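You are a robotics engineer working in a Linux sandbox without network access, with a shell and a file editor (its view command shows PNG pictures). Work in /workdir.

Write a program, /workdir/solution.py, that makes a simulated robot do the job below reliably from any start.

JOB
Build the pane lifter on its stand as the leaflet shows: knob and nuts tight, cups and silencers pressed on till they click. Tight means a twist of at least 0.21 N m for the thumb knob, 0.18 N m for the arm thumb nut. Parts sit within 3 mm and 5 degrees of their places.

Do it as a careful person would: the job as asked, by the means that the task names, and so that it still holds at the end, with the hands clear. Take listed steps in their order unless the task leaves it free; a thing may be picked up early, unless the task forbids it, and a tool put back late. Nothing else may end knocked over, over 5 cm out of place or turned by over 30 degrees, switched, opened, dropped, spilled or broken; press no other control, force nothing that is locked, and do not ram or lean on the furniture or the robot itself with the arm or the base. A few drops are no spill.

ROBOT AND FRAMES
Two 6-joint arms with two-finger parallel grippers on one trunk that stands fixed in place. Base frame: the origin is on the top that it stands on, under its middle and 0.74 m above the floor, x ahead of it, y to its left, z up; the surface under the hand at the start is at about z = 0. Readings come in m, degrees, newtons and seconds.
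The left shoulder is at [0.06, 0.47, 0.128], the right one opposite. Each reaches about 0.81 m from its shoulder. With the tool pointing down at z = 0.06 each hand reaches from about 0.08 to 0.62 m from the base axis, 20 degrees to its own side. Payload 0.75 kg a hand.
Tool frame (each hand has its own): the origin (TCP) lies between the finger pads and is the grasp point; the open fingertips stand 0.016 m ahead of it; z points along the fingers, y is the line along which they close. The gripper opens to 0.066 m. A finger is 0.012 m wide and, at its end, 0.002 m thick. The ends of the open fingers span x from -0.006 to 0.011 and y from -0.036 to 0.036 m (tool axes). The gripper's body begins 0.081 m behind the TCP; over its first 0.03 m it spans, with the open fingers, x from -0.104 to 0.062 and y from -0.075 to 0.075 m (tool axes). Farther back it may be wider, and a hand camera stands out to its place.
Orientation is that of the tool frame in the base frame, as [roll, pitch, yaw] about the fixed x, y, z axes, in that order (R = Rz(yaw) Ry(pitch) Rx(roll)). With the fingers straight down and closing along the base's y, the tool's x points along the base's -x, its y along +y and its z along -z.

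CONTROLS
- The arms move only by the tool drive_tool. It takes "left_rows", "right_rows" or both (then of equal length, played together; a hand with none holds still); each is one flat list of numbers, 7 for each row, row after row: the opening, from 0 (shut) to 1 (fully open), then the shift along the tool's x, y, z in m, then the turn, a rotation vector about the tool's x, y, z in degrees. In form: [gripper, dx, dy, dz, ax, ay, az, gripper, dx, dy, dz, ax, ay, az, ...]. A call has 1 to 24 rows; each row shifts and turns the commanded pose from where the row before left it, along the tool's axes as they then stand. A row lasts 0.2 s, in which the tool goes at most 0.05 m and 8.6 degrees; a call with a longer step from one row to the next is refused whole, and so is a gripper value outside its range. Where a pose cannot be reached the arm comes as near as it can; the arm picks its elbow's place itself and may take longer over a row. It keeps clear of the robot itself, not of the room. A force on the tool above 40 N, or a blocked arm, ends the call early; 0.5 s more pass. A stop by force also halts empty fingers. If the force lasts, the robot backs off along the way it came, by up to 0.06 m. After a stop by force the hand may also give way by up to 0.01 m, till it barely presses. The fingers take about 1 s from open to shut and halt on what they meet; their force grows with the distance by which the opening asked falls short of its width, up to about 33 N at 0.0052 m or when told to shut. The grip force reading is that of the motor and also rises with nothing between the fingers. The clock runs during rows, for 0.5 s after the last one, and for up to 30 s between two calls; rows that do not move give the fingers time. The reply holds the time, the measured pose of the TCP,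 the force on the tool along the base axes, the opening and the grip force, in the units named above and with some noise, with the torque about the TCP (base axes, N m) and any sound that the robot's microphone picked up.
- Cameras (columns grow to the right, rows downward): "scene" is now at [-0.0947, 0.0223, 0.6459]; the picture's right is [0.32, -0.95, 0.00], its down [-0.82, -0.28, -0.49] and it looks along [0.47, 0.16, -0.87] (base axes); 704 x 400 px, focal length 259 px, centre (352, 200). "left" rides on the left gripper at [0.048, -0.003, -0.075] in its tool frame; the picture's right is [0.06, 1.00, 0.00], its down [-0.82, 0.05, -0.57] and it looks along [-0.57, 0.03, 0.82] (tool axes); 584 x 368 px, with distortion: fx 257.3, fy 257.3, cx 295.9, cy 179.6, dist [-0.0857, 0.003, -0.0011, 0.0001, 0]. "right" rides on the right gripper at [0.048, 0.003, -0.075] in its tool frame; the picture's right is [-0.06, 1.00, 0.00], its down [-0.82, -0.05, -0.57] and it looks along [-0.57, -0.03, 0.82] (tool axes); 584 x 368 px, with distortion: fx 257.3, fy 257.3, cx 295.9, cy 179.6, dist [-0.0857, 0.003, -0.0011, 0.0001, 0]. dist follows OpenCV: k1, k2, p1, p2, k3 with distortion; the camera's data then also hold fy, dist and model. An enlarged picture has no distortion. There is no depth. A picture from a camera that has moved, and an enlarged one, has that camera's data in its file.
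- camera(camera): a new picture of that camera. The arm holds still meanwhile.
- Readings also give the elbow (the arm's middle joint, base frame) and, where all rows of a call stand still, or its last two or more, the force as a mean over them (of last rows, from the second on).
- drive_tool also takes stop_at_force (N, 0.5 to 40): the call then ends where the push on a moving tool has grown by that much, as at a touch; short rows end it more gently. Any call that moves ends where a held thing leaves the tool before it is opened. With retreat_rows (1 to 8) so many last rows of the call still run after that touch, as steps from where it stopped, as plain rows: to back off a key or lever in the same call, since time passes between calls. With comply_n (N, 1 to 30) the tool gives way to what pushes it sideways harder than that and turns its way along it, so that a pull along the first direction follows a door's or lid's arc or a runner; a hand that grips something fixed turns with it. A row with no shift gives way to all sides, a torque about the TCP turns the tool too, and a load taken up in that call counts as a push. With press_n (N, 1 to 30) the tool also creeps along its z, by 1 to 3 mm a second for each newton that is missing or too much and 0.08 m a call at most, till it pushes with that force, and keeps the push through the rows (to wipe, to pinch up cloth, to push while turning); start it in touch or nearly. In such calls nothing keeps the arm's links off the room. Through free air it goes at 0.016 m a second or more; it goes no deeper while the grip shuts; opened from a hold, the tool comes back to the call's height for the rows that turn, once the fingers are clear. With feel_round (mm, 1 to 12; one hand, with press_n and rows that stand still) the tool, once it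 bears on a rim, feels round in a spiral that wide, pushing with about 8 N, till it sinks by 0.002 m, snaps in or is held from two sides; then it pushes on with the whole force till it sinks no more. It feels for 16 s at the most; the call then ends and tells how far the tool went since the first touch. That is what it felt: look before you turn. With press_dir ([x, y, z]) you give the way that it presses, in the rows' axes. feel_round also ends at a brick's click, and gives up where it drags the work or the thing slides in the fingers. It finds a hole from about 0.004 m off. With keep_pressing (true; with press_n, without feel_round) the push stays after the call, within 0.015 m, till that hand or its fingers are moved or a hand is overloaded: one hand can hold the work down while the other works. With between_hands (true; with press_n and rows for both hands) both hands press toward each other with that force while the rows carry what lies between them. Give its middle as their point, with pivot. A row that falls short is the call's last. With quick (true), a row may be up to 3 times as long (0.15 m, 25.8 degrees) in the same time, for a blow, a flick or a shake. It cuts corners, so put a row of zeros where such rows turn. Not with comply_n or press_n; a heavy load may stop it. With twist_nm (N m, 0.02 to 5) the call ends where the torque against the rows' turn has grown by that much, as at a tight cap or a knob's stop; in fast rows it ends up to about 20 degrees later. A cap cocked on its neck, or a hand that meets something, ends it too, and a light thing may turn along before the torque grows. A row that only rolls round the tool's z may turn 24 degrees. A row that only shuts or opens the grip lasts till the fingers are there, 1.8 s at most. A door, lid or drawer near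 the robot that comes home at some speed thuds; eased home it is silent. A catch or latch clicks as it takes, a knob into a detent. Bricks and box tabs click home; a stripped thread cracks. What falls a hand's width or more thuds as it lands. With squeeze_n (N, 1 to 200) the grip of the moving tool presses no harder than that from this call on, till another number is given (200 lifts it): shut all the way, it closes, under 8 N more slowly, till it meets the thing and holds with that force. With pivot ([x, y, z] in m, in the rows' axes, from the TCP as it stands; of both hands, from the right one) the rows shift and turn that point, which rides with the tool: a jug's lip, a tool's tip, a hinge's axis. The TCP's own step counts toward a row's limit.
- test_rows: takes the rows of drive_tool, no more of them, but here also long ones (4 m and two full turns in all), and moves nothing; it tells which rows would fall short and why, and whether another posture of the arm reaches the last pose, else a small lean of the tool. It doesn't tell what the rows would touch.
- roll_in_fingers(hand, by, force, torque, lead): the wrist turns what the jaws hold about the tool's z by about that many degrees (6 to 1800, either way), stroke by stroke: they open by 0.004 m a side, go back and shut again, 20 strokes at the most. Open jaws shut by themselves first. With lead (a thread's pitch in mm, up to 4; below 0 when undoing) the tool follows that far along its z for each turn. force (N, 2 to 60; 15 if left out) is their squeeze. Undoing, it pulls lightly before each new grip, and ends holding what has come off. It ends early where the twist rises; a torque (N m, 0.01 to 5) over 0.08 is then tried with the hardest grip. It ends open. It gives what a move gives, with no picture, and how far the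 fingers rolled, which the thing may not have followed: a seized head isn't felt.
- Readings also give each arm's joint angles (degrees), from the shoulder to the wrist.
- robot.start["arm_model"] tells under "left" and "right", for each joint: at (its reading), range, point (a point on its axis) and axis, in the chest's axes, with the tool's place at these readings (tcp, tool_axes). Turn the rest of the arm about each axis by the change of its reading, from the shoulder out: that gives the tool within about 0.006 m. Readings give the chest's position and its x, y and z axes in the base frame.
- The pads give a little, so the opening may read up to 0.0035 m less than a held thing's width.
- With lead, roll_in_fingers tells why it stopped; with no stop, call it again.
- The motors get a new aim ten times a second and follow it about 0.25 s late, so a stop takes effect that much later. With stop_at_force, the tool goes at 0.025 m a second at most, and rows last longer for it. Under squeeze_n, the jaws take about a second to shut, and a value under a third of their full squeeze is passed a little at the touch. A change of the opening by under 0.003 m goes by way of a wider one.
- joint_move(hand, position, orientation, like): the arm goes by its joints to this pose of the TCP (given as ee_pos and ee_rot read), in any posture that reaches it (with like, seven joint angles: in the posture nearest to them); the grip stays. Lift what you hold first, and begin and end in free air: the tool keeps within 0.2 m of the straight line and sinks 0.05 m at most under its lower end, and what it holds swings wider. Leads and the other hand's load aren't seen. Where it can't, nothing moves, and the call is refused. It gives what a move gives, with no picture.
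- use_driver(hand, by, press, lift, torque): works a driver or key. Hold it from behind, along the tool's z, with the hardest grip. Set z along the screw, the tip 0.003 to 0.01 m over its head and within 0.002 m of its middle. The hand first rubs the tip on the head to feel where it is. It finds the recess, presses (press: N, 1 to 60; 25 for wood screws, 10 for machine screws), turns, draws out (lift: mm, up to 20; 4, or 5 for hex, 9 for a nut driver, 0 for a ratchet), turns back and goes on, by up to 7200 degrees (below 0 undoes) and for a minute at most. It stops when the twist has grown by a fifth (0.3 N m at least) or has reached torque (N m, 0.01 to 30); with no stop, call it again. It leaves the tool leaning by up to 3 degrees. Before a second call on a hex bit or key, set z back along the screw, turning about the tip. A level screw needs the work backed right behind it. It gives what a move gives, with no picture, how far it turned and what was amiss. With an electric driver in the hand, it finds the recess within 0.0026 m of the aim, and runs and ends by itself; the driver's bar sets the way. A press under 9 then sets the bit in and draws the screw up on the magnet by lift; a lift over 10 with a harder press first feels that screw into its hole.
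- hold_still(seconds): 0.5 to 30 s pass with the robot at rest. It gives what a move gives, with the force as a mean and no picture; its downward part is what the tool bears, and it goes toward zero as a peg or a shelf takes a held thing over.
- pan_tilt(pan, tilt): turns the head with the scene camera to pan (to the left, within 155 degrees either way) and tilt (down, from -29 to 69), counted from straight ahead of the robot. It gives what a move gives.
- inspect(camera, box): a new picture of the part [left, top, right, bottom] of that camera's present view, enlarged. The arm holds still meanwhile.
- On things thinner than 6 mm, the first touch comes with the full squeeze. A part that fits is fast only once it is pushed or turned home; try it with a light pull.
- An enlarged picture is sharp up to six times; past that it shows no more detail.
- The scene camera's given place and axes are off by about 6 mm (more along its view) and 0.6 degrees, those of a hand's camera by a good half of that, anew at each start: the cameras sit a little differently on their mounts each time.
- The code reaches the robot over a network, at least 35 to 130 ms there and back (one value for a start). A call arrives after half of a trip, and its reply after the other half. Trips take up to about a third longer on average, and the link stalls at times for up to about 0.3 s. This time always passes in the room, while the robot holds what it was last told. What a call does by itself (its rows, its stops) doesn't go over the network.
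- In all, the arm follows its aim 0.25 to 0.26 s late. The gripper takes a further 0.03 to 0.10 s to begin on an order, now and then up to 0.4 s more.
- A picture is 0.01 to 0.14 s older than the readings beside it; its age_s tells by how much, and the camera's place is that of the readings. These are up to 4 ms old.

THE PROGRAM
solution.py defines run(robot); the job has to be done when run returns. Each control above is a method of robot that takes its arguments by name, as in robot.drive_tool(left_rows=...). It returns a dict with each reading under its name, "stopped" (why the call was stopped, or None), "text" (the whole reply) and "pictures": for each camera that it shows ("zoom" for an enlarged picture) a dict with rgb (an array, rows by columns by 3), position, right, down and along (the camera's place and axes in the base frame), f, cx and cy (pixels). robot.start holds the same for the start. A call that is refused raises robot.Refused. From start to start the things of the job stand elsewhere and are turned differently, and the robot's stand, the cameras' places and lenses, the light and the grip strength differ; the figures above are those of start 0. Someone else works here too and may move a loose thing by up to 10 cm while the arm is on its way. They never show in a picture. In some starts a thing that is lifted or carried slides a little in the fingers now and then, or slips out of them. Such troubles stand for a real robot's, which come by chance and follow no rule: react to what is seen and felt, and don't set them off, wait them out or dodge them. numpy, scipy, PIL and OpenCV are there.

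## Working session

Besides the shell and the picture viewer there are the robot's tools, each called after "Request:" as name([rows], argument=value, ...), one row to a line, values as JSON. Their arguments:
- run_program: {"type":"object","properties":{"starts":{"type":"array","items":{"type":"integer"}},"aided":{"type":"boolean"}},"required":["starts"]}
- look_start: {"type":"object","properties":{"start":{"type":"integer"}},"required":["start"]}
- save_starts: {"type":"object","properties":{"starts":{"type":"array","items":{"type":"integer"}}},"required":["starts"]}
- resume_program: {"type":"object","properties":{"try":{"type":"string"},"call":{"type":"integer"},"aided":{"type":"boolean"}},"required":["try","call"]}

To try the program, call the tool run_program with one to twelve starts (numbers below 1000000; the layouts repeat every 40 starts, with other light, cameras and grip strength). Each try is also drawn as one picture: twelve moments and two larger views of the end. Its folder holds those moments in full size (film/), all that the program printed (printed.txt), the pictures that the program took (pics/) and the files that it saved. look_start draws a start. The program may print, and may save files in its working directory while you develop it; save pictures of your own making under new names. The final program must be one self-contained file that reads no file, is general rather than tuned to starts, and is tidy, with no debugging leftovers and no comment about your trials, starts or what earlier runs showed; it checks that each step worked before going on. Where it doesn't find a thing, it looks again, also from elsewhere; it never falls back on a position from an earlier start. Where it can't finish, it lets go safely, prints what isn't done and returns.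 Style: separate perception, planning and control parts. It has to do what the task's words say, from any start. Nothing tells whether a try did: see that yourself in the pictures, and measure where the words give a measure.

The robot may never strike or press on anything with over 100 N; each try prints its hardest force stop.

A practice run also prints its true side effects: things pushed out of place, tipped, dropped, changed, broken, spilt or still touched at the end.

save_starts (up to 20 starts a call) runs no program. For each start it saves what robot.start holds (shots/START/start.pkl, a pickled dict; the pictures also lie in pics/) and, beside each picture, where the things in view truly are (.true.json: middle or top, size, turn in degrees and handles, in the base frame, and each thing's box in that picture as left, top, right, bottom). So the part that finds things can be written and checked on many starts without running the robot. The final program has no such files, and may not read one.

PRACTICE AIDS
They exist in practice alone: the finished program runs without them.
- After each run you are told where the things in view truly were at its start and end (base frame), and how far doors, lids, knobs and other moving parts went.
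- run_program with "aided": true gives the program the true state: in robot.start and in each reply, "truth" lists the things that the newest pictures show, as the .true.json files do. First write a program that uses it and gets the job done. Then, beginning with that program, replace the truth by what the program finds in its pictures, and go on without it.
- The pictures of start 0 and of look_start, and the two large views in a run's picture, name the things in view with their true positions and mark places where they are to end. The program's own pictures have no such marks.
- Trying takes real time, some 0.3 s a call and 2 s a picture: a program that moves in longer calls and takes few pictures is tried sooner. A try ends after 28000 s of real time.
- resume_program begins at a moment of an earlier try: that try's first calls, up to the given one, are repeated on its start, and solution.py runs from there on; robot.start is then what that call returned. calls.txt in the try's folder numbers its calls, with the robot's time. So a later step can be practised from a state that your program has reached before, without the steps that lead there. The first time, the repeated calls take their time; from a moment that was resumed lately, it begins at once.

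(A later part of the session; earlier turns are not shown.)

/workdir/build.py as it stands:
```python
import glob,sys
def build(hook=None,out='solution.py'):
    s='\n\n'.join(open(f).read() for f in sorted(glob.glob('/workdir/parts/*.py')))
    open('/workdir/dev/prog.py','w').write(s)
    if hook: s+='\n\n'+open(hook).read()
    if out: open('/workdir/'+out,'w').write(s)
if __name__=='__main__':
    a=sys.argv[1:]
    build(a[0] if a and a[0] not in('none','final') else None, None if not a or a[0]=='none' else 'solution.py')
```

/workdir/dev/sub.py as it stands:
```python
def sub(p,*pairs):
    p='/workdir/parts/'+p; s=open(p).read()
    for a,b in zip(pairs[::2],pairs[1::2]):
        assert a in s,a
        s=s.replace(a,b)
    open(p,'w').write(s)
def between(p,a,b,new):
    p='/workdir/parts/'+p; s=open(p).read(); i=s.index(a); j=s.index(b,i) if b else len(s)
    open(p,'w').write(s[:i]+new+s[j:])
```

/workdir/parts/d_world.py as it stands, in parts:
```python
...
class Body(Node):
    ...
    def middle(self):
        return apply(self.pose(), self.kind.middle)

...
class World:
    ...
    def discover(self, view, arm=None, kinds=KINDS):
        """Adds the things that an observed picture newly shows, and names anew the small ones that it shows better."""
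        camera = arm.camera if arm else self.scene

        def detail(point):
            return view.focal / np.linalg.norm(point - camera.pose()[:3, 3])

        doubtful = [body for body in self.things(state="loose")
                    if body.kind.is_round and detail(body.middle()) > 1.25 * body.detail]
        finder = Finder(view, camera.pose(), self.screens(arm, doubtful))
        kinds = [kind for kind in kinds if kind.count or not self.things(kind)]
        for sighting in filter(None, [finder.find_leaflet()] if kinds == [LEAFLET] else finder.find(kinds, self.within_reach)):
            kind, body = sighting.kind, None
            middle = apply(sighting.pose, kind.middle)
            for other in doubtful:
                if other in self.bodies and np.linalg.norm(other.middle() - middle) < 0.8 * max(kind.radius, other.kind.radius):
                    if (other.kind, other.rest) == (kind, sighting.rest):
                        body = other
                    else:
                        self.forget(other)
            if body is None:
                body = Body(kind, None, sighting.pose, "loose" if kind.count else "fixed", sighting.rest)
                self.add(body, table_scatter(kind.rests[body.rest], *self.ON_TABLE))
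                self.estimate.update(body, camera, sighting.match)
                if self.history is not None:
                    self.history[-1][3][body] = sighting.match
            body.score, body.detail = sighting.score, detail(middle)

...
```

```bash
cd /workdir; cat parts/g_job.py
```

```text
# ======================================================================================
# The job
# ======================================================================================

class Unfinished(Exception):
    """The job cannot be brought to its end."""


class Scout:
    """Moves the arms through free air and takes the pictures that the world model needs."""

    TABLE = np.array([(0, 0.45, 0), (0, -0.45, 0), (0.3, 0.68, 0), (0.3, -0.68, 0), (0.72, 0.6, 0), (0.72, -0.6, 0)])

    def __init__(self, robot, world, planner):
        self.world, self.planner, self.link = world, planner, Link(robot, world)
        self.hands = {arm: Hand(self.link, arm) for arm in world.arms.values()}
        self.parked = set()

    def travel(self, arm, goal):
        route = self.planner.route(arm, goal)
        if route is None:
            raise Setback(f"the {arm.side} arm has no clear route")
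        self.parked.discard(arm)
        self.hands[arm].follow(route)

    def park(self, but=None):
        for arm in self.hands:
            if arm is not but and arm not in self.parked:
                self.travel(arm, self.planner.parking(arm))
                self.parked.add(arm)

    def go(self, arm, goal):
        """Takes one arm to a pose, with the other out of its way."""
        self.park(but=arm)
        self.travel(arm, goal)

    def look(self, arm, around=False):
        """Takes a picture with the hand's camera and returns the known things in it; `around` also seeks new ones."""
        view = self.link.picture(arm.side)
        found = self.world.observe(view, arm)
        if around:
            self.world.discover(view, arm)
        return found

    def visit(self, arm, point, roll=0.0, distance=0.23):
        """Looks at a point from above, if the arm can get there."""
        goal = self.planner.viewpoint(arm, point, roll * DEGREE, distance)
        if goal is None:
            return {}
        try:
            self.hands[arm].opening = FULL_OPENING
            self.go(arm, goal)
        except Setback as setback:
            print(f"No view from there: {setback}")
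            return {}
        return self.look(arm, around=True)

    def nearest_arm(self, point):
        return min(self.hands, key=lambda arm: np.linalg.norm(point - arm.linkage.shoulder))

    def scan(self, pan=0, tilt=58):
        """Looks over the table with the scene camera, at the whole and then at enlarged tiles."""
        self.park()
        self.link.move("pan_tilt", pan=pan, tilt=tilt)
        whole = self.link.picture("scene")
        self.world.observe(whole)
        for kinds in ([LEAFLET], [STAND], [BEAM, EJECTOR, CROSS_ARM]):
            self.world.discover(whole, kinds=kinds)
        corners = whole.project(apply(inverse(whole.given_pose), self.TABLE))
        size, low, high = whole.size / 3, np.maximum(corners.min(0), 0), np.minimum(corners.max(0), whole.size)
        columns, rows = np.ceil((high - low - size) / (size - 0.13 * whole.focal)).astype(int) + 1
        for top in np.linspace(low[1], high[1] - size[1], rows):
            for left in np.linspace(low[0], high[0] - size[0], columns):
                tile = self.link.picture("scene", (left, top, left + size[0], top + size[1]))
                self.world.observe(tile)
                self.world.discover(tile)

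    def calibrate(self, stand):
        """Learns each arm's errors from views of the stand and the table in several postures."""
        for arm in sorted(self.hands, key=lambda arm: arm.linkage.shoulder[1]):
            side = np.sign(arm.linkage.shoulder[1])
            for roll in (0, 90 * side, -90 * side):
                self.visit(arm, stand.middle(), roll)
            self.visit(arm, np.array([0.2, 0.24 * side, 0]), -150 * side)
            self.visit(arm, np.array([0.4, 0.36 * side, 0]))
        self.world.settle()

    def search(self, is_found):
        """Looks in ever more ways until the test holds."""
        stands = [stand.pose() for stand in self.world.things(STAND)]
        points = [apply(pose, (x, y, 0)) for pose in stands for x in (0.09, -0.09) for y in (0.09, -0.09)]
        points += [np.array([x, y, 0]) for y in (-0.5, -0.25, 0, 0.25, 0.5) for x in (0.15, 0.35, 0.55)]
        looks = [partial(self.scan, 0, 58), partial(self.scan, 30, 50), partial(self.scan, -30, 50)]
        looks += [partial(self.visit, self.nearest_arm(point), point, roll) for roll in (0, 160) for point in points]
        for look in looks:
            if is_found():
                return True
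            look()
        return is_found()


class Job:
    """Fills the places in the leaflet's order, and tries each step anew after a setback."""

    ACTIONS = 24                     # the most picks and deliveries for one place
    OFFSETS = np.array([(0, 0), (0, 0), (8, 0), (-4, 7), (-4, -7), (-12, 0), (6, 11), (6, -11)]) * 0.1 * MM
    GRIPPED = (np.array([0.8, 0.3, 0.8]), np.array([0.8, 3, 0.4]))
    CARRIED = (np.array([1.5, 0.1, 1.5]), np.array([0.3, 3, 0.1]))
    NUDGED = (np.array([0.3, 0.3, 0.1]), np.array([0.15, 0.15, 0.3]))

    def __init__(self, robot):
        self.world = World(robot.start)
        self.stand, self.places = leaflet_order()
        self.planner = Planner(self.world, self.places)
        self.scout = Scout(robot, self.world, self.planner)
        self.hands, self.sounds = self.scout.hands, self.scout.link.sounds

    def work(self):
        if not self.scout.search(lambda: self.world.things(STAND)):
            raise Unfinished("the stand was not found")
        self.stand.body = self.world.things(STAND)[0]
        self.scout.calibrate(self.stand.body)
        self.scout.search(lambda: all(len(self.world.things(kind)) >= kind.count for kind in KINDS))
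        self.clear_site()
        for place in self.places:
            self.fill(place)

    def finish(self):
        """Lets go of whatever is held, takes the hands away and tells what is not done."""
        for arm in self.hands:
            for _ in range(3):
                if arm.held:
                    self.attempt(self.bring, arm, self.first_place(arm.held.kind), True)
        for _ in range(3):
            self.attempt(self.scout.park)
        missing = [place.name for place in self.places if place.body is None]
        print("Not done: " + ", ".join(missing) if missing else "The pane lifter is built.")

    def first_place(self, kind):
        return min((place for place in self.places if place.kind is kind), key=lambda place: place.body is not None)

    def holder(self):
        return next((arm for arm in self.hands if arm.held), None)

    def attempt(self, action, *arguments):
        try:
            action(*arguments)
        except Setback as setback:
            print(f"Setback: {setback}")
            self.recover()

    def recover(self):
        """Notes what a hand has lost, opens it and lifts it clear."""
        for arm, hand in self.hands.items():
            if arm in self.scout.parked:
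                continue
            if arm.held and arm.width < arm.held.kind.width * 0.6:
                self.world.forget(arm.held)
            try:
                hand.relax()
                if arm.held is None and hand.opening == 0:
                    hand.set_opening(arm.width + self.planner.GAP)
                self.rise(arm, max(0.11 - arm.tool()[2, 3], 0.03))
                self.scout.look(arm, around=True)
            except Setback as setback:
                print(f"Setback while backing off: {setback}")

    def clear_site(self):
        """Sets aside the parts that the growing lifter would cover."""
        for body in self.world.things(state="loose"):
            for _ in range(3):
                if self.holder() is None and body in self.world.bodies and self.planner.is_in_the_way(body):
                    self.attempt(self.fetch, self.first_place(body.kind), [body], True)
                if self.holder():
                    self.attempt(self.bring, self.holder(), self.first_place(self.holder().held.kind), True)

    def fill(self, place):
        for _ in range(self.ACTIONS):
            arm = self.holder()
            if arm is not None:
                self.attempt(self.bring, arm, self.first_place(arm.held.kind), arm.held.kind is not place.kind)
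            elif self.scout.search(lambda: self.world.things(place.kind, "loose")):
                self.attempt(self.fetch, place, self.world.things(place.kind, "loose"))
            else:
                raise Unfinished(f"no part was found for the {place.name}")
            if place.body:
                return
        raise Unfinished(f"the {place.name} would not go on")

    # Small moves -----------------------------------------------------------------------

    def rise(self, arm, height, way=UP):
        line = self.planner.line(arm, arm.tool(), shifted(arm.tool(), way * height))
        if any(joints is None for joints in line):
            raise Setback(f"the {arm.side} arm cannot rise")
        self.hands[arm].follow([line])

    def lower(self, arm, tool_at, start, end, gently):
        """Lowers the hand from one height to another, in short steps down to `gently`. Returns where it came to rest."""
        hand, goal, lag = self.hands[arm], start, 0.0
        while goal > end and lag < 2.5 * MM:
            goal = max(goal - (2 * MM if goal > gently or goal < end + 5 * MM else 4 * MM), end)
            lag = -hand.step(tool_at(goal), learn=False)[2]
            if lag > 2.5 * MM and goal > end:
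                lag = -hand.step(tool_at(goal), learn=False, push=3)[2]
        return goal + lag

    def let_go(self, arm):
        self.hands[arm].relax()
        self.hands[arm].set_opening(self.planner.opening(arm.held.kind))

    def check_load(self, arm):
        """Measures how the held part lies in the fingers, where it may have slid."""
        body = arm.held
        for spread in (1, 3):
            if arm.width < body.kind.width * 0.6:
                raise Setback(f"the {body.kind.name} has slipped out of the fingers")
            self.world.estimate.loosen(body, spread ** 2 * scatter(*self.CARRIED, body.kind.grip_point))
            if body in self.scout.look(arm):
                return True
        return False

    # Taking a part ---------------------------------------------------------------------

    def fetch(self, place, bodies, aside=False):
        grasp = self.planner.fetch(place, bodies, aside)
        if grasp is None:
            for body in bodies:
                self.scout.visit(self.scout.nearest_arm(body.middle()), body.middle(), 0, 0.18)
            raise Setback(f"there is no way to take a {place.kind.name}")
        self.pick(grasp)

    def pick(self, grasp):
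        arm, body, kind, hand = grasp.arm, grasp.body, grasp.body.kind, self.hands[grasp.arm]

        def tool_at(height):
            return self.planner.near(arm, shifted(body.pose() @ grasp.local, grasp.way * height))

        hand.opening = self.planner.opening(kind)
        self.scout.go(arm, tool_at(self.planner.HOVER))
        self.sight(arm, body)
        if not self.planner.is_clear(grasp):
            self.planner.failures.setdefault(body, []).append(arm.tool()[:3, :3])
            raise Setback(f"the way to the {kind.name} is not clear")
        for height in (28 * MM, 15 * MM, 5 * MM):
            hand.step(tool_at(height))
        self.sight(arm, body)
        hand.reach(tool_at(0), 0.7 * MM, tries=4)
        self.planner.failures.setdefault(body, []).append(arm.tool()[:3, :3])
        hand.relax()
        hand.set_opening(0)
        if abs(arm.width - kind.width) > 2.5 * MM + 0.06 * kind.width:
            self.world.unsettle(body)
            raise Setback(f"the fingers closed to {arm.width / MM:.0f} mm, which is no {kind.name}")
        held = in_fingers(kind, inverse(arm.tool()) @ body.pose())
        self.world.move(body, arm.fingers, held, "held", scatter(*self.GRIPPED, kind.grip_point))
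        self.rise(arm, self.planner.HOVER, grasp.way)
        del self.planner.failures[body]

    def sight(self, arm, body):
        """Makes sure by a close look that a loose part is where and what it was taken for."""
        found = self.scout.look(arm, around=True)
        if body in self.world.bodies and body not in found:
            self.world.unsettle(body)
            found = self.scout.look(arm)
        if body not in found or body not in self.world.bodies:
            if body in self.world.bodies:
                self.world.forget(body)
                self.scout.look(arm, around=True)
            raise Setback(f"the {body.kind.name} is not as it was seen")

    # Bringing it somewhere -------------------------------------------------------------

    def bring(self, arm, place, aside):
        delivery = self.planner.deliver(arm, place, arm.held.local, aside)[1]
        if delivery is None:
            raise Setback(f"there is nowhere to bring the {place.kind.name}")
        if delivery.place:
            self.mount(arm, delivery)
        else:
            self.put_down(arm, delivery)

    def put_down(self, arm, delivery):
        body = arm.held

        def tool_at(height):
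            return self.planner.near(arm, shifted(delivery.pose @ inverse(body.local), UP * height))

        self.scout.go(arm, tool_at(self.planner.HOVER))
        self.check_load(arm)
        self.scout.look(arm, around=True)
        if Space(self.world).around(body.kind.shape, delivery.pose) < 8 * MM:
            raise Setback("the chosen spot on the table is taken")
        self.hands[arm].step(tool_at(20 * MM))
        self.hands[arm].reach(tool_at(7 * MM), 1 * MM, tries=2)
        self.lower(arm, tool_at, 7 * MM, -3 * MM, 0)
        self.let_go(arm)
        body.rest, body.detail = delivery.rest, 0.0
        pose = shifted(delivery.pose, (body.pose() - delivery.pose)[:3, 3] * (1, 1, 0))
        self.world.move(body, None, pose, "loose", table_scatter(body.kind.rests[body.rest], (3, 3, 0.3), (0.4, 0.4, 4)))
        self.rise(arm, self.planner.HOVER)
        self.sight(arm, body)

    def mount(self, arm, delivery):
        place, body, hand = delivery.place, arm.held, self.hands[arm]

        def tool_at(height, offset=(0, 0)):
            return self.planner.near(arm, shifted(place.seat() @ delivery.spin @ inverse(body.local), (*offset, height)))

        for other in self.world.things(state="mounted"):
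            self.world.estimate.loosen(other, scatter(*self.NUDGED))
        self.scout.go(arm, tool_at(place.entries[0] + 30 * MM))
        if not self.check_load(arm):
            raise Setback(f"the {body.kind.name} cannot be made out in the fingers")
        hand.step(tool_at(place.entries[0] + 14 * MM))
        ends = [entry + 3 * MM for entry in place.entries[1:]] + [place.thread - 2 * MM]
        for entry, end in zip(place.entries, ends):
            self.enter(arm, place, tool_at, entry, end)
        if place.clicks:
            self.press(arm, place, tool_at)
        if place.twist:
            self.screw(arm, place)
        else:
            self.let_go(arm)
            self.confirm(arm, place, body)

    def enter(self, arm, place, tool_at, entry, end):
        """Lowers the held part past a height at which it may catch, and tries a little to the side where it does."""
        hand, free = self.hands[arm], entry == place.entries[0]
        enough = max(end + 3.5 * MM, entry - 4 * MM if place.clicks else entry - 8 * MM if place.kind is SLEEVE else 0)
        self.sounds.clear()
        for offset in self.OFFSETS:
            hand.reach(tool_at(entry + 4 * MM, offset), 0.8 * MM, tries=3 if free else 1, learn=free)
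            self.world.estimate.loosen(arm.held, scatter(*self.CARRIED, place.kind.grip_point) / 9)
            self.scout.look(arm)
            hand.reach(tool_at(entry + 2.5 * MM, offset), 0.35 * MM, tries=5 if free else 1, learn=free)
            self.lower(arm, partial(tool_at, offset=offset), entry + 2.5 * MM, end, entry - 4 * MM)
            if place.misfit(arm.held)[1] < enough:
                break
            hand.relax()
        else:
            raise Setback(f"the {place.name} keeps catching")
        if end < place.thread and not self.sounds:
            self.check_load(arm)
            aside, height, angle = place.misfit(arm.held)
            if aside > 2.5 * MM or height > enough + 1 * MM or angle > 10 * DEGREE:
                raise Setback(f"the {place.name} has not gone on straight")

    def press(self, arm, place, tool_at):
        for push in (6, 12, 18, 24):
            if self.sounds:
                return
            self.hands[arm].step(tool_at(-1 * MM), learn=False, push=push)
        if not self.sounds and place.misfit(arm.held)[1] > 1 * MM:
            self.hands[arm].relax()
            raise Setback(f"the {place.name} does not click")

    def screw(self, arm, place):
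        """Turns the held part on stroke by stroke, until it is tight and down on its seat."""
        body, hand, stroke = arm.held, self.hands[arm], self.planner.STROKE
        tight = not hand.roll(stroke, twist=0.1) and self.tighten(hand, place)
        self.let_go(arm)
        self.seat(place, body, place.thread - 1 * MM)
        for _ in range(12):
            if tight:
                break
            hand.roll(-stroke)
            self.regrip(arm, place)
            tight = not hand.roll(stroke, twist=0.1) and self.tighten(hand, place)
            hand.relax()
            hand.set_opening(self.planner.opening(place.kind))
        if not tight:
            self.world.move(body, None, body.pose(), "loose", scatter(2, 2))
            raise Setback(f"the {place.name} does not get tight")
        self.confirm(arm, place, body)

    def regrip(self, arm, place):
        hand, kind = self.hands[arm], place.kind
        axes = downward(heading(arm.tool()) + math.pi)
        point = apply(place.seat(), kind.grip_point) + UP * place.thread / 3
        goal = self.planner.near(arm, frame(point - axes @ (kind.pad * MM, 0, FINGERTIP - kind.bite * MM), axes))
        error = goal[:3, 3] - arm.tool()[:3, 3]
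        if np.hypot(*error[:2]) > 1.5 * MM or abs(error[2]) > 2.5 * MM:
            hand.reach(goal, 0.8 * MM, 1.5 * MM, tries=3)
            hand.relax()
        hand.set_opening(0)
        if abs(arm.width - kind.width) > 4 * MM:
            raise Setback(f"the {place.name} is not on its stud")

    def tighten(self, hand, place):
        """Turns on in small steps. True once the twist is well over what is asked, or the fingers slip above it."""
        firm = 0
        for _ in range(25):
            if hand.aim[5] > self.planner.STROKE + 8 * DEGREE:
                break
            hand.roll(hand.aim[5] + 3 * DEGREE)
            firm += hand.twist() > place.twist + 0.05
            if hand.twist() > place.twist + 0.13 or firm > 8:
                return True
        return False

    def seat(self, place, body, height=0.0):
        self.world.move(body, place.base.body, shifted(place.local, UP * height), "mounted",
                        scatter(np.array([1, 1, 1.2]), np.array([1, 1, 1.5])))

    def confirm(self, arm, place, body):
        """Lifts the open hand off a part and sees whether that sits in its place."""
        released = body.pose()
        self.seat(place, body)
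        self.rise(arm, self.planner.HOVER)
        if body in self.scout.look(arm):
            aside, height, angle = place.misfit(body)
            if aside < 2.5 * MM and abs(height) < 2 * MM and angle < 4.5 * DEGREE:
                place.body = body
                return
        self.world.move(body, None, released, "loose", scatter(np.array([2, 2, 4]), 4))
        raise Setback(f"the {place.name} does not sit right")


def run(robot):
    job = Job(robot)
    try:
        job.work()
    except (Unfinished, Setback) as reason:
        print(f"Stopping: {reason}")
    job.finish()
```

```bash
cd /workdir; python3 - <<'E'
import sys; sys.path.insert(0,'dev')
from sub import *
sub('d_world.py','''                    if body.kind.is_round and detail(body.middle()) > 1.25 * body.detail]''',
'''                    if (body.kind.is_round or body.rest != "upright") and detail(body.middle()) > 1.25 * body.detail]''')
E
python3 build.py dev/hook.py; python3 -c "import ast;ast.parse(open('/workdir/solution.py').read())"; free -m; df -h /workdir | tail -1
```

```text
               total        used        free      shared  buff/cache   available
Mem:            3987         222        3866          13          44        3764
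Swap:              0           0           0
/dev/vda        252G  2.2G   80G   3% /
```

Request:
run_program(starts=[0,8,11,18])

```text
start 0: the program ran to its end; ended at 1062 s after 781 calls; force stops 0; side effects: none; picture: runs/033_start0/film.png
truly, at the start (base frame, m): main beam middle [0.145, 0.222, 0.018], turned 86.0 degrees; vacuum ejector middle [0.374, 0.522, 0.011], turned 156.0 degrees; cross arm middle [0.273, 0.279, 0.025], turned 71.0 degrees; buffer sleeve middle [0.243, 0.215, 0.012], turned -53.0 degrees; buffer sleeve middle [0.187, 0.01, 0.012], turned -57.0 degrees; cross arm middle [0.416, 0.401, 0.025], turned -94.0 degrees; buffer sleeve middle [0.153, -0.116, 0.012], turned -128.0 degrees; buffer sleeve middle [0.393, -0.07, 0.012], turned 33.0 degrees; thumb knob middle [0.306, -0.303, 0.01], turned -143.0 degrees; arm thumb nut middle [0.319, -0.102, 0.008], turned -72.0 degrees; exhaust silencer middle [0.09, -0.242, 0.016], turned 66.0 degrees; bellows suction cup middle [0.282, -0.201, 0.016], turned 81.0 degrees; bellows suction cup middle [0.377, -0.208, 0.016], turned -33.0 degrees; arm thumb nut middle [0.386, -0.141, 0.008], turned 142.0 degrees; exhaust silencer middle [0.367, -0.03, 0.016], turned -77.0 degrees; bellows suction cup middle [0.634, -0.216, 0.016], turned -55.0 degrees
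truly, at the end (base frame, m): main beam middle [0.36, 0.131, 0.068], turned -90.0 degrees; vacuum ejector middle [0.36, 0.131, 0.073], turned 90.0 degrees; cross arm middle [0.361, 0.033, 0.087], turned 90.0 degrees; buffer sleeve middle [0.243, 0.215, 0.012], turned -53.0 degrees; buffer sleeve middle [0.187, 0.01, 0.012], turned -57.0 degrees; cross arm middle [0.36, 0.228, 0.087], turned -90.0 degrees; buffer sleeve middle [0.153, -0.116, 0.012], turned -128.0 degrees; buffer sleeve middle [0.393, -0.07, 0.012], turned 33.0 degrees; thumb knob middle [0.36, 0.13, 0.093], turned 137.0 degrees; arm thumb nut middle [0.36, 0.034, 0.083], turned 9.0 degrees; exhaust silencer middle [0.09, -0.242, 0.016], turned 66.0 degrees; bellows suction cup middle [0.282, -0.201, 0.016], turned 81.0 degrees; bellows suction cup middle [0.377, -0.208, 0.016], turned -33.0 degrees; arm thumb nut middle [0.36, 0.228, 0.082], turned -1.0 degrees; exhaust silencer middle [0.367, -0.03, 0.016], turned -77.0 degrees; bellows suction cup middle [0.634, -0.216, 0.016], turned -55.0 degrees
854s c658 Setback: the right thumb nut is not on its stud
1056s c779 Stopping: no part was found for the right thumb nut
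1062s c781 Not done: right thumb nut, left silencer, right silencer, far left sleeve, near left sleeve, far right sleeve, near right sleeve, far left cup, near left cup, far right cup, near right cup
cpu 111

start 8: the program ran to its end; ended at 1017 s after 736 calls; force stops 1, the hardest at 43 N; side effects: none; picture: runs/033_start8/film.png
truly, at the start (base frame, m): main beam middle [0.093, 0.277, 0.018], turned -118.0 degrees; vacuum ejector middle [0.415, 0.234, 0.011], turned -170.0 degrees; cross arm middle [0.2, 0.075, 0.025], turned 19.0 degrees; buffer sleeve middle [0.194, -0.056, 0.012], turned -117.0 degrees; buffer sleeve middle [0.309, -0.073, 0.012], turned 126.0 degrees; cross arm middle [0.322, 0.405, 0.025], turned 53.0 degrees; buffer sleeve middle [0.39, -0.392, 0.012], turned 23.0 degrees; buffer sleeve middle [0.414, -0.179, 0.012], turned 144.0 degrees; thumb knob middle [0.364, -0.219, 0.01], turned 19.0 degrees; arm thumb nut middle [0.426, 0.165, 0.008], turned -55.0 degrees; exhaust silencer middle [0.165, -0.183, 0.016], turned -37.0 degrees; bellows suction cup middle [0.308, 0.253, 0.016], turned 137.0 degrees; bellows suction cup middle [0.333, -0.014, 0.016], turned 14.0 degrees; arm thumb nut middle [0.307, -0.294, 0.008], turned -130.0 degrees; exhaust silencer middle [0.426, -0.29, 0.008], turned -89.0 degrees; bellows suction cup middle [0.123, -0.325, 0.016], turned 122.0 degrees
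truly, at the end (base frame, m): main beam middle [0.31, 0.08, 0.068], turned 90.0 degrees; vacuum ejector middle [0.31, 0.08, 0.073], turned -90.0 degrees; cross arm middle [0.309, -0.017, 0.087], turned 92.0 degrees; buffer sleeve middle [0.194, -0.056, 0.012], turned -117.0 degrees; buffer sleeve middle [0.309, -0.073, 0.012], turned 126.0 degrees; cross arm middle [0.311, 0.177, 0.087], turned -90.0 degrees; buffer sleeve middle [0.39, -0.392, 0.012], turned 23.0 degrees; buffer sleeve middle [0.414, -0.179, 0.012], turned 144.0 degrees; thumb knob middle [0.31, 0.08, 0.093], turned -21.0 degrees; arm thumb nut middle [0.31, 0.177, 0.082], turned -131.0 degrees; exhaust silencer middle [0.31, 0.121, 0.091], turned -68.0 degrees; bellows suction cup middle [0.308, 0.253, 0.016], turned 137.0 degrees; bellows suction cup middle [0.096, 0.101, 0.016], turned -76.0 degrees; arm thumb nut middle [0.31, -0.017, 0.082], turned 58.0 degrees; exhaust silencer middle [0.31, 0.039, 0.091], turned -111.0 degrees; bellows suction cup middle [0.123, -0.325, 0.016], turned 122.0 degrees
448s c299 Setback: the left cross arm has not gone on straight
1000s c731 Setback: the right arm cannot rise
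1001s c732 Setback while backing off: the right arm cannot rise
1006s c733 Stopping: the right arm was stopped: stopped in row 2 (right hand): the force on the tool passed its limit at 43 N (the readings are from after the stop); the commanded pose is now the measured one
1017s c736 Not done: right silencer, far left sleeve, near left sleeve, far right sleeve, near right sleeve, far left cup, near left cup, far right cup, near right cup
cpu 113

start 11: the program ran to its end; ended at 1597 s after 1449 calls; force stops 11, the hardest at 46 N; side effects: none; picture: runs/033_start11/film.png
truly, at the start (base frame, m): main beam middle [0.139, -0.007, 0.018], turned -64.0 degrees; vacuum ejector middle [0.247, 0.466, 0.011], turned -107.0 degrees; cross arm middle [0.393, 0.2, 0.025], turned 103.0 degrees; buffer sleeve middle [0.263, -0.154, 0.012], turned -117.0 degrees; buffer sleeve middle [0.413, -0.343, 0.012], turned -59.0 degrees; cross arm middle [0.187, 0.313, 0.025], turned 67.0 degrees; buffer sleeve middle [0.066, -0.297, 0.012], turned 164.0 degrees; buffer sleeve middle [0.276, -0.24, 0.012], turned 116.0 degrees; thumb knob middle [0.433, -0.26, 0.01], turned -10.0 degrees; arm thumb nut middle [0.372, 0.06, 0.008], turned 47.0 degrees; exhaust silencer middle [0.368, -0.027, 0.016], turned -30.0 degrees; bellows suction cup middle [0.246, -0.327, 0.016], turned 74.0 degrees; bellows suction cup middle [0.225, -0.469, 0.016], turned 79.0 degrees; arm thumb nut middle [0.182, -0.17, 0.008], turned -77.0 degrees; exhaust silencer middle [0.13, -0.3, 0.016], turned -45.0 degrees; bellows suction cup middle [0.346, -0.129, 0.016], turned 4.0 degrees
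truly, at the end (base frame, m): main beam middle [0.26, 0.03, 0.068], turned -90.0 degrees; vacuum ejector middle [0.259, 0.03, 0.073], turned 90.0 degrees; cross arm middle [0.259, 0.127, 0.087], turned -90.0 degrees; buffer sleeve middle [0.2, -0.068, 0.09], turned 18.0 degrees; buffer sleeve middle [0.32, 0.128, 0.09], turned -149.0 degrees; cross arm middle [0.26, -0.067, 0.087], turned 91.0 degrees; buffer sleeve middle [0.2, 0.127, 0.09], turned 44.0 degrees; buffer sleeve middle [0.32, -0.065, 0.09], turned 81.0 degrees; thumb knob middle [0.26, 0.03, 0.093], turned -165.0 degrees; arm thumb nut middle [0.259, 0.127, 0.082], turned 56.0 degrees; exhaust silencer middle [0.259, 0.071, 0.091], turned -18.0 degrees; bellows suction cup middle [0.32, -0.066, 0.118], turned 15.0 degrees; bellows suction cup middle [0.319, 0.128, 0.118], turned -14.0 degrees; arm thumb nut middle [0.26, -0.067, 0.082], turned 65.0 degrees; exhaust silencer middle [0.26, -0.011, 0.09], turned -163.0 degrees; bellows suction cup middle [0.226, -0.245, 0.014], turned 93.0 degrees
top); the commanded pose is now the measured one
1244s c1030 Setback: the right arm was stopped: stopped (right hand): the force on the tool passed its limit at 42 N (the readings are from after the stop); the commanded pose is now the measured one
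1259s c1047 Setback: the right arm was stopped: stopped (right hand): the force on the tool passed its limit at 40 N (the readings are from after the stop); the commanded pose is now the measured one
1273s c1064 Setback: the right arm was stopped: stopped (right hand): the force on the tool passed its limit at 41 N (the readings are from after the stop); the commanded pose is now the measured one
1287s c1081 Setback: the right arm was stopped: stopped (right hand): the force on the tool passed its limit at 44 N (the readings are from after the stop); the commanded pose is now the measured one
1301s c1098 Setback: the right arm was stopped: stopped (right hand): the force on the tool passed its limit at 46 N (the readings are from after the stop); the commanded pose is now the measured one
1325s c1127 Setback: the right arm was stopped: stopped (right hand): the force on the tool passed its limit at 41 N (the readings are from after the stop); the commanded pose is now the measured one
1339s c1144 Setback: the right arm was stopped: stopped (right hand): the force on the tool passed its limit at 42 N (the readings are from after the stop); the commanded pose is now the measured one
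1362s c1173 Setback: the right arm was stopped: stopped (right hand): the force on the tool passed its limit at 40 N (the readings are from after the stop); the commanded pose is now the measured one
1440s c1275 Setback: the far right cup keeps catching
1518s c1378 Setback: the far right cup keeps catching
1524s c1384 Setback: the suction cup cannot be made out in the fingers
1529s c1390 Setback: the suction cup cannot be made out in the fingers
1535s c1396 Setback: the suction cup cannot be made out in the fingers
1541s c1402 Setback: the suction cup cannot be made out in the fingers
1549s c1408 Setback: the suction cup cannot be made out in the fingers
1556s c1414 Setback: the suction cup cannot be made out in the fingers
1563s c1420 Setback: the suction cup cannot be made out in the fingers
1569s c1426 Setback: the suction cup cannot be made out in the fingers
1572s c1429 Stopping: the far right cup would not go on
1589s c1445 Setback: the suction cup is not as it was seen
1597s c1449 Not done: far right cup, near right cup
cpu 183

start 18: the program ran to its end; ended at 470 s after 362 calls; force stops 0; side effects: none; picture: runs/033_start18/film.png
truly, at the start (base frame, m): main beam middle [0.372, 0.338, 0.018], turned 48.0 degrees; vacuum ejector middle [0.595, 0.211, 0.011], turned -146.0 degrees; cross arm middle [0.187, 0.153, 0.025], turned 56.0 degrees; buffer sleeve middle [0.256, -0.396, 0.012], turned 79.0 degrees; buffer sleeve middle [0.324, -0.51, 0.012], turned 122.0 degrees; cross arm middle [0.448, 0.056, 0.025], turned 11.0 degrees; buffer sleeve middle [0.579, -0.491, 0.012], turned -130.0 degrees; buffer sleeve middle [0.421, -0.325, 0.012], turned -88.0 degrees; thumb knob middle [0.172, -0.558, 0.01], turned -51.0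 degrees; arm thumb nut middle [0.24, -0.094, 0.008], turned 165.0 degrees; exhaust silencer middle [0.273, -0.489, 0.016], turned 174.0 degrees; bellows suction cup middle [0.289, -0.018, 0.016], turned 165.0 degrees; bellows suction cup middle [0.397, -0.269, 0.016], turned -41.0 degrees; arm thumb nut middle [0.136, -0.255, 0.008], turned 127.0 degrees; exhaust silencer middle [0.162, -0.322, 0.016], turned 11.0 degrees; bellows suction cup middle [0.278, -0.225, 0.016], turned -141.0 degrees
truly, at the end (base frame, m): main beam middle [0.411, -0.121, 0.068], turned -90.0 degrees; vacuum ejector middle [0.41, -0.12, 0.073], turned -90.0 degrees; cross arm middle [0.187, 0.153, 0.025], turned 56.0 degrees; buffer sleeve middle [0.256, -0.396, 0.012], turned 79.0 degrees; buffer sleeve middle [0.324, -0.51, 0.012], turned 122.0 degrees; cross arm middle [0.12, 0.042, 0.025], turned -29.0 degrees; buffer sleeve middle [0.579, -0.491, 0.012], turned -130.0 degrees; buffer sleeve middle [0.421, -0.325, 0.012], turned -88.0 degrees; thumb knob middle [0.172, -0.558, 0.01], turned -51.0 degrees; arm thumb nut middle [0.24, -0.094, 0.008], turned 165.0 degrees; exhaust silencer middle [0.273, -0.489, 0.016], turned 174.0 degrees; bellows suction cup middle [0.289, -0.018, 0.016], turned 165.0 degrees; bellows suction cup middle [0.397, -0.269, 0.016], turned -41.0 degrees; arm thumb nut middle [0.136, -0.255, 0.008], turned 127.0 degrees; exhaust silencer middle [0.162, -0.322, 0.016], turned 11.0 degrees; bellows suction cup middle [0.278, -0.225, 0.016], turned -141.0 degrees
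328s c220 Setback: joint_move was refused: it found no way there; nothing moved
334s c226 Setback: joint_move was refused: it found no way there; nothing moved
340s c232 Setback: joint_move was refused: it found no way there; nothing moved
346s c238 Setback: joint_move was refused: it found no way there; nothing moved
353s c244 Setback: joint_move was refused: it found no way there; nothing moved
359s c250 Setback: joint_move was refused: it found no way there; nothing moved
365s c256 Setback: joint_move was refused: it found no way there; nothing moved
371s c262 Setback: joint_move was refused: it found no way there; nothing moved
376s c268 Setback: joint_move was refused: it found no way there; nothing moved
382s c274 Setback: joint_move was refused: it found no way there; nothing moved
388s c280 Setback: joint_move was refused: it found no way there; nothing moved
393s c286 Setback: joint_move was refused: it found no way there; nothing moved
399s c292 Setback: joint_move was refused: it found no way there; nothing moved
405s c298 Setback: joint_move was refused: it found no way there; nothing moved
410s c304 Setback: joint_move was refused: it found no way there; nothing moved
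416s c310 Setback: joint_move was refused: it found no way there; nothing moved
421s c316 Setback: joint_move was refused: it found no way there; nothing moved
427s c322 Setback: joint_move was refused: it found no way there; nothing moved
433s c328 Setback: joint_move was refused: it found no way there; nothing moved
438s c334 Setback: joint_move was refused: it found no way there; nothing moved
444s c340 Setback: joint_move was refused: it found no way there; nothing moved
450s c346 Setback: joint_move was refused: it found no way there; nothing moved
456s c352 Setback: joint_move was refused: it found no way there; nothing moved
461s c358 Setback: joint_move was refused: it found no way there; nothing moved
464s c361 Stopping: the thumb knob would not go on
470s c362 Not done: thumb knob, left cross arm, right cross arm, left thumb nut, right thumb nut, left silencer, right silencer, far left sleeve, near left sleeve, far right sleeve, near right sleeve, far left cup, near left cup, far right cup, near right cup
cpu 104
```

```bash
cd /workdir; grep -v ' add \| look s' runs/033_start0/log.txt | cut -c1-230 | sed -n '12,150p'
```

```text
92s c40  look l F1.00 bea0.92 sta0.68 sle0.89 sle0.95 
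95s c44  look l F1.00 bea0.94 sle0.82 
96s c45  reach 0.2/-0.3
99s c48 MOUNT main beam left [350.  128.8  50.1]
109s c51  look l bea*0.88 sta1.00 arm1.00 eje0.92 held [ 3.1  0.  10.8] -0.1 rx0.3 w31.8
112s c55  reach 1.2/-0.3 1.3/1.5 0.7/-1.9
112s c56  look l bea*0.91 sta0.95 arm0.84 arm1.00 eje0.89 held [ 3.2  0.  10.7] -0.0 rx0.4 w31.8
117s c61  reach 0.8/0.8 0.5/0.7 0.6/0.2 0.5/-0.5 1.1/-0.6
124s c70  lower 45.5 -> 20.0: 19.5 0.6/-0.3 0.5/0.5 1.1/-0.6 0.8/0.9 0.7/0.3 0.9/-0.3 0.4/-0.4 0.8/-0.1 0.5/-0.5 F [0.5, -0.8, 2.0]
124s c70  entered aside 0.6 h 19.5 ang 0.1
125s c71  reach 0.4/-0.6
125s c72  look l bea*0.89 sta0.69 arm0.86 arm0.98 eje0.95 held [ 3.2  0.  10.7] -0.0 rx0.6 w31.8
126s c73  reach 0.7/-1.0
132s c81  lower 19.5 -> -2.0: 0.4 0.5/-0.0 1.2/-0.4 0.6/-0.2 0.8/-0.0 1.0/0.2 1.0/-0.5 1.1/1.0 1.1/2.4 F [0.3, -1.2, 10.2]
132s c82  look l bea*0.85 sta0.66 arm0.82 arm0.97 held [ 3.4  0.  10.6] 0.1 rx0.6 w31.8
132s c82  entered aside 0.6 h 0.6 ang 0.0
136s c86  look l F0.98 bea^0.87 sta0.77 arm0.81 arm0.93 eje0.86 
136s c86 DONE main beam aside 0.1 h 0.8 ang 0.4
136s c86 PICK ejector upright left [364.7 520.6  10.9] lean 0  cpu 31
143s c88  look l F0.99 eje0.94 arm0.87 
146s c92  look l F0.98 eje0.86 
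148s c95  reach 0.9/0.5 0.8/0.0 0.6/0.1
152s c98 MOUNT ejector left [350.  128.8  62.1]
156s c100  look l eje*0.89 sta1.00 arm0.92 held [ 2.7 -0.1 10.8] 0.2 rx0.0 w31.7
159s c104  reach 0.9/-1.4 1.0/0.0 0.6/-1.0
159s c105  look l eje*0.89 sta0.96 arm0.93 arm0.91 held [ 2.7 -0.  10.7] 0.3 rx0.0 w31.7
163s c110  reach 1.2/0.2 0.8/0.4 0.9/0.3 0.6/0.4 0.8/0.5
166s c113  lower 33.5 -> 8.0: 33.7 1.4/2.2 1.3/4.2 1.3/4.2 F [-3.9, 4.1, 6.5]
169s c117  reach 1.3/-0.6 0.9/1.0 0.9/1.0
169s c118  look l eje*0.89 sta0.95 arm1.00 arm0.91 held [ 2.7 -0.1 10.8] 0.1 rx0.0 w31.7
173s c123  reach 0.8/-1.0 0.4/-0.9 1.3/1.7 1.2/0.2 1.2/0.2
176s c126  lower 33.5 -> 8.0: 33.6 1.1/2.2 1.1/4.2 1.1/4.1 F [3.1, -2.0, 14.7]
177s c128  reach 0.4/-0.1
177s c129  look l eje*0.89 sta1.00 arm0.77 arm0.91 held [ 2.6 -0.1 10.9] 0.1 rx0.0 w31.7
182s c134  reach 0.7/0.9 0.5/0.6 0.6/-0.0 0.6/0.3 0.6/0.3
184s c137  lower 33.5 -> 8.0: 33.3 0.5/2.2 0.7/3.8 0.8/3.8 F [2.2, -1.5, 13.2]
186s c139  reach 0.4/-0.8
186s c140  look l eje*0.90 sta0.99 arm0.86 arm0.88 held [ 2.7 -0.1 10.7] 0.3 rx0.0 w31.7
190s c145  reach 1.0/0.1 0.4/0.3 0.5/0.3 0.4/0.3 0.4/0.6
197s c154  lower 33.5 -> 8.0: 7.8 0.6/-0.2 0.8/-0.2 1.1/-0.3 1.0/-0.3 0.8/0.8 0.8/0.2 0.6/-0.4 0.9/0.7 0.8/-0.2 F [-0.3, -2.4, 2.9]
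197s c154  entered aside 0.9 h 7.8 ang 0.2
198s c155  reach 0.9/-0.8
198s c156  look l eje*0.87 bea^0.80 sta0.64 arm0.85 arm0.89 held [ 2.6 -0.1 10.8] 0.1 rx0.0 w31.7
199s c157  reach 0.9/0.2
203s c162  lower 7.5 -> -2.0: -0.4 0.8/-0.3 0.8/0.8 1.2/-0.2 0.8/0.4 0.8/1.6 F [-0.6, -2.4, 7.3]
203s c163  look l eje*0.87 bea^0.68 sta0.68 arm0.80 arm0.91 held [ 2.6 -0.1 10.8] -0.0 rx0.0 w31.7
203s c163  entered aside 0.6 h -0.3 ang 0.2
206s c167  look l F0.94 bea^0.70 eje^0.95 sta0.88 arm0.84 arm0.91 
206s c167 DONE ejector aside 0.2 h 0.1 ang 0.2
206s c167 PICK thumb knob upright right [ 293.6 -305.1   13.3] lean 0  cpu 37
222s c171  look r F1.00 kno0.85 sil0.89 cup0.73 
225s c175  look r F1.00 kno0.79 
228s c178  reach 1.0/0.2 1.3/0.0 0.4/0.2
231s c181 PUT upright [260. -20.]
239s c184  look r kno*0.76 sta0.95 bea^0.52 sil0.84 sle0.86 held [ 2.2 -0.  12.7] -1.0 rx0.3 w30.8
239s c185  look r kno*0.76 sta0.95 bea^0.73 sil0.89 sle0.78 held [ 2.2 -0.  12.7] -1.1 rx0.3 w30.8
242s c187  reach 0.8/-0.5
246s c192  lower 7.0 -> -3.0: 0.0 0.3/-0.2 0.2/-0.7 0.4/0.0 0.3/1.0 0.4/3.0 F [1.2, 2.0, 9.8]
249s c196  look r F0.99 sta0.94 bea^0.69 kno0.85 sil0.91 sle0.84 
249s c196 PICK thumb knob upright left [259.8 -21.3  13.2] lean 0  cpu 42
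262s c200  look l F0.94 sta0.88 bea^0.73 kno0.84 sil0.85 sle0.88 
265s c204  look l F0.96 bea^0.87 kno0.83 sil0.77 sle0.82 
267s c205  reach 0.4/-0.3
270s c208 MOUNT thumb knob left [349.3 128.   84.2]
280s c211  look l kno*0.79 bea^0.93 sta0.93 eje^0.92 arm0.89 arm0.84 held [ 1.5 -0.1 11. ] 2.7 rx-0.4 w30.7
282s c214  reach 0.7/1.4 0.5/0.9
282s c215  look l kno*0.76 bea^0.86 sta0.85 eje^0.87 arm0.87 arm0.85 held [ 1.7 -0.1 10.7] 2.7 rx-0.8 w30.7
287s c220  reach 0.5/0.5 0.5/0.3 0.4/0.3 1.1/0.4 0.1/0.7
289s c223  lower 11.5 -> 6.0: 11.7 0.2/2.2 0.3/4.2 0.4/4.2 F [-1.7, 1.2, 14.4]
291s c225  reach 0.4/-0.7
291s c226  look l kno*0.69 bea^0.85 eje^0.89 sta0.85 arm0.91 arm0.89 held [ 1.7 -0.1 10.8] 1.9 rx-1.0 w30.7
295s c231  reach 0.5/0.8 0.6/0.6 0.6/0.5 0.8/0.5 0.6/0.7
298s c235  lower 11.5 -> 6.0: 11.7 0.3/2.6 0.3/2.5 0.3/4.5 0.5/4.2 F [1.7, -2.7, 16.0]
300s c237  reach 0.1/-0.7
300s c238  look l kno*0.79 bea^0.78 eje^0.90 sta0.82 arm0.92 arm0.82 held [ 1.8 -0.1 10.8] 0.2 rx-1.2 w30.8
301s c239  reach 0.3/0.4
304s c242  lower 11.5 -> 6.0: 11.7 0.3/2.2 0.4/4.2 0.4/4.2 F [1.6, -2.5, 17.0]
306s c245  reach 1.0/-1.1 0.2/0.2
306s c246  look l kno*0.73 bea^0.83 sta0.86 eje^0.89 arm0.90 arm0.81 held [ 1.7 -0.1 10.9] -0.3 rx-1.3 w30.8
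310s c251  reach 0.6/0.3 1.0/0.1 0.6/0.2 0.6/0.3 0.3/0.2
313s c254  lower 11.5 -> 6.0: 11.4 0.4/2.0 0.7/4.0 0.7/3.9 F [-1.3, 1.6, 14.0]
314s c256  reach 0.3/-1.0
314s c257  look l kno*0.78 bea^0.83 sta0.84 eje^0.89 arm0.86 arm0.85 held [ 1.7 -0.1 10.9] -0.4 rx-1.4 w30.8
317s c260  reach 0.9/-1.5 0.8/-0.6 0.2/0.2
320s c263  lower 11.5 -> 6.0: 7.2 1.1/0.0 1.0/-0.2 1.0/1.2 F [4.4, -6.5, 10.8]
320s c264  look l kno*0.79 bea^0.78 sta0.74 eje^0.89 arm0.89 arm0.87 held [ 2.  -0.1 10.3] 2.5 rx-1.5 w30.7
320s c264  entered aside 1.5 h 7.9 ang 3.1
331s c271  reach 2.0/0.3 1.3/0.0 0.3/-0.1
333s c273  regrip w30.5 [ 1.1 -1.8 14.4]
344s c278  regrip w29.4 [ 1.2 -1.7 13.3]
355s c283  regrip w30.0 [ 0.9 -1.4 12.2]
365s c288  reach 0.4/-0.2
367s c290  regrip w31.1 [ 0.6 -1.5 15.4]
379s c297  reach 0.9/0.3 1.4/-0.6 0.2/0.5
381s c299  regrip w30.6 [ 0.5 -1.7 15. ]
393s c304  reach 0.8/-0.6
395s c306  regrip w29.3 [ 1.5 -1.7 14.2]
400s c307 STOP stopped in row 14 (left hand): the torque grew by the amount asked; the commanded pose is now the measured one
404s c313  tighten True 128:0.20 131:0.26 134:0.24 137:0.26 139:0.35
407s c317  look l F0.99 bea^0.86 sta0.82 eje^0.98 arm0.91 kno^0.84 sil0.81 
407s c317 DONE thumb knob aside 0.3 h 0.1 ang 1.0
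407s c317 PICK cross arm upright left [406.4 399.8   5.8] lean 0  cpu 49
419s c320  look l F1.00 arm0.86 
422s c324  look l F1.00 arm0.82 
424s c325  reach 0.6/0.2
427s c328 MOUNT left cross arm left [349.8 226.6  61.4]
429s c330  look l arm*0.83 bea^0.77 sta0.97 eje^0.97 kno^0.83 arm0.94 held [ 1.2  0.  14.2] 0.1 rx-0.1 w23.5
431s c332  reach 0.5/-0.3
431s c333  look l arm*0.84 bea^0.67 sta0.89 eje^0.85 kno^0.86 arm0.86 held [ 1.   0.  14.2] 0.3 rx-0.1 w23.5
436s c338  reach 0.7/0.2 0.7/-0.6 0.7/-0.7 1.3/-0.8 1.0/1.3
439s c342  lower 26.5 -> 7.0: 23.7 0.5/-0.5 0.2/1.4 0.3/3.3 0.4/3.2 F [-2.6, 1.4, 11.2]
442s c346  reach 1.3/-1.1 1.1/0.4 0.6/0.6
442s c347  look l arm*0.84 bea^0.64 sta0.96 eje^1.00 kno^0.79 arm0.88 held [ 0.9  0.  14.2] 0.3 rx-0.1 w23.5
445s c350  reach 0.8/-0.6 0.7/-0.1 0.2/-0.0
448s c354  lower 26.5 -> 7.0: 23.6 0.6/-0.6 0.4/1.2 0.5/3.1 0.5/3.1 F [1.8, -0.4, 14.2]
449s c356  reach 0.6/-0.7
449s c357  look l arm*0.82 bea^0.66 sta0.98 eje^0.99 kno^0.80 arm0.87 held [ 0.8  0.  14.2] 0.3 rx-0.1 w23.5
451s c358  reach 0.1/0.5
457s c366  lower 26.5 -> 7.0: 7.3 0.2/-1.0 0.3/0.9 0.8/-0.4 0.7/-0.3 0.8/-0.6 0.9/-0.1 1.2/1.0 0.7/0.3 F [2.5, -1.2, 2.9]
457s c366  entered aside 1.5 h 7.3 ang 0.3
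458s c367  reach 1.4/-0.8
458s c368  look l arm*0.75 bea^0.64 sta0.95 eje^0.98 arm0.86 held [ 0.6  0.  14.2] 0.5 rx-0.1 w23.5
459s c369  reach 1.6/0.7
463s c374  lower 6.5 -> -2.0: -0.3 1.6/0.3 1.7/0.1 1.5/0.6 1.4/1.2 1.4/1.7 F [3.5, -2.1, 8.0]
463s c375  look l arm*0.82 bea^0.68 sta0.95 eje^0.99 arm0.79 held [ 0.4 -0.  13.9] 1.1 rx-0.2 w23.5
463s c375  entered aside 2.0 h -0.1 ang 0.3
466s c379  look l F0.96 bea^0.80 arm^0.78 sta0.88 eje^0.99 kno^0.80 arm0.84 
466s c379 DONE left cross arm aside 0.4 h -0.2 ang 0.2
466s c379 PICK cross arm upright left [262.7 278.4   5.7] lean 15  cpu 54
477s c382  look l F0.99 arm0.86 sle1.00 
480s c386  look l F0.93 arm0.89 sle0.94 
482s c388  reach 0.7/-0.2 0.4/0.2
485s c391 MOUNT right cross arm left [349.6  31.   62.5]
491s c393  look l arm*0.85 bea^0.95 sta0.95 eje^0.98 kno^0.84 sil0.90 sle0.98 held [ 2.3 -0.  13.6] -15.8 rx-0.1 w23.3
494s c396  reach 0.5/-1.3 0.5/-0.9
494s c397  look l arm*0.85 sta0.95 bea^0.89 eje^0.81 kno^0.82 sil0.88 sle0.98 held [ 2.2 -0.  13.5] -15.5 rx-0.1 w23.3
499s c402  reach 1.2/0.6 0.7/-0.1 0.9/-0.1 0.9/-0.3 0.8/-0.2
502s c406  lower 26.5 -> 7.0: 23.1 0.2/-1.1 0.2/0.9 0.7/2.7 0.6/2.6 F [-6.3, 11.3, 3.2]
505s c410  reach 1.2/-1.2 1.3/0.1 0.2/-0.2
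```

```bash
cd /workdir; grep -v ' add \| look s' runs/033_start0/log.txt | cut -c1-200 | awk '{split($2,a,"c"); if (a[2]>=430 && a[2]<=662) print}' | grep -v 'look' 
```

```text
522s c432  lower 6.5 -> -2.0: -0.6 1.7/-1.6 1.9/0.5 1.4/0.3 1.6/0.8 1.6/1.4 F [-3.4, 5.3, 1.9]
522s c433  entered aside 0.9 h -0.7 ang 0.6
526s c437 DONE right cross arm aside 0.5 h -0.2 ang 0.4
526s c437 PICK thumb nut upright right [ 374.  -144.    11.3] lean 0  cpu 62
548s c447  reach 0.5/0.2
551s c450 PUT upright [120. -40.]
559s c455  reach 0.6/0.1
563s c460  lower 7.0 -> -3.0: 0.0 0.6/0.3 0.4/0.0 0.6/-0.3 0.3/1.0 0.3/3.0 F [0.2, 0.6, 11.1]
566s c464 PICK thumb nut upright left [119.6 -40.1  11.5] lean 0  cpu 67
592s c477  reach 1.1/-0.0 2.0/3.1 1.0/0.7 0.7/0.2
595s c480 MOUNT left thumb nut left [349.9 226.1  73.5]
610s c486  reach 0.2/0.2
611s c488  reach 0.3/0.0
616s c494  lower 14.5 -> 3.5: 5.5 0.8/-0.3 0.7/0.7 1.2/0.4 1.5/0.2 1.7/1.0 1.7/2.0 F [1.8, -2.5, 13.1]
616s c495  entered aside 0.9 h 5.7 ang 0.4
626s c500  reach 0.2/-0.4
628s c502  regrip w24.9 [ 1.5 -1.5 13.3]
638s c507  reach 0.7/-0.3
640s c509  regrip w24.5 [ 0.4 -1.6 13.6]
652s c515  reach 1.2/1.3 0.4/0.1
654s c517  regrip w23.8 [ 0.6 -1.6 14.1]
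665s c522  reach 0.6/0.2
666s c524  regrip w24.8 [ 0.3 -1.5 14.3]
680s c531  reach 1.0/0.1 0.9/0.1 0.5/0.0
682s c533  regrip w24.5 [ 1.3 -1.7 14.2]
692s c538  reach 0.5/-0.2
694s c540  regrip w23.9 [ 1.4 -1.5 13.8]
699s c541 STOP stopped in row 14 (left hand): the torque grew by the amount asked; the commanded pose is now the measured one
702s c545  tighten True 137:0.24 140:0.26 142:0.33
706s c549 DONE left thumb nut aside 0.7 h 0.5 ang 0.4
706s c549 PICK thumb nut upright right [ 306.2 -104.7   11.4] lean 0  cpu 74
727s c559  reach 1.3/-0.2 0.6/-0.7
730s c562 MOUNT right thumb nut right [349.5  30.4  74.3]
741s c568  reach 1.1/1.4 0.5/0.7
745s c573  reach 0.6/0.2 0.7/0.1 0.4/-0.9 0.2/-0.5
748s c577  lower 14.5 -> 3.5: 11.5 0.5/1.1 0.2/1.5 0.5/2.8 0.4/3.0 F [10.3, 16.3, 2.7]
752s c581  reach 0.2/2.0 0.1/-1.9 0.2/-1.2
756s c587  reach 0.2/2.5 0.9/-0.2 1.8/-5.2 1.1/0.1 1.1/2.2
759s c591  lower 14.5 -> 3.5: 11.2 0.7/0.6 1.4/1.0 0.6/2.8 0.8/2.7 F [-4.1, -8.3, 2.9]
761s c593  reach 0.7/0.3
766s c599  reach 0.4/-1.0 0.4/5.1 0.8/0.3 1.3/4.0 0.7/-0.4
772s c607  lower 14.5 -> 3.5: 5.8 1.3/0.3 1.0/1.7 0.6/2.9 2.1/-2.8 2.1/-0.7 1.6/2.7 1.3/1.2 1.3/2.3 F [-10.3, -18.3, -3.5]
772s c608  entered aside 0.6 h 6.1 ang 1.6
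782s c613  reach 0.3/1.2
784s c615  regrip w24.5 [ 1.5  0.6 16.5]
796s c622  reach 2.1/-4.8 2.4/4.7 1.2/3.2
798s c624  regrip w24.5 [ 0.1  0.5 14.5]
809s c629  reach 0.5/0.8
811s c631  regrip w24.4 [ 0.9  0.8 14.8]
824s c638  reach 2.2/-10.1 1.0/9.0 0.3/0.7
825s c640  regrip w24.6 [ 1.3  0.4 10.6]
838s c647  reach 0.8/5.9 0.8/-4.7 0.9/-3.7
840s c649  regrip w24.5 [-0.   0.5 13. ]
852s c656  reach 1.9/2.5 1.2/4.0 0.9/4.7
854s c658 ## Setback: the right thumb nut is not on its stud
```

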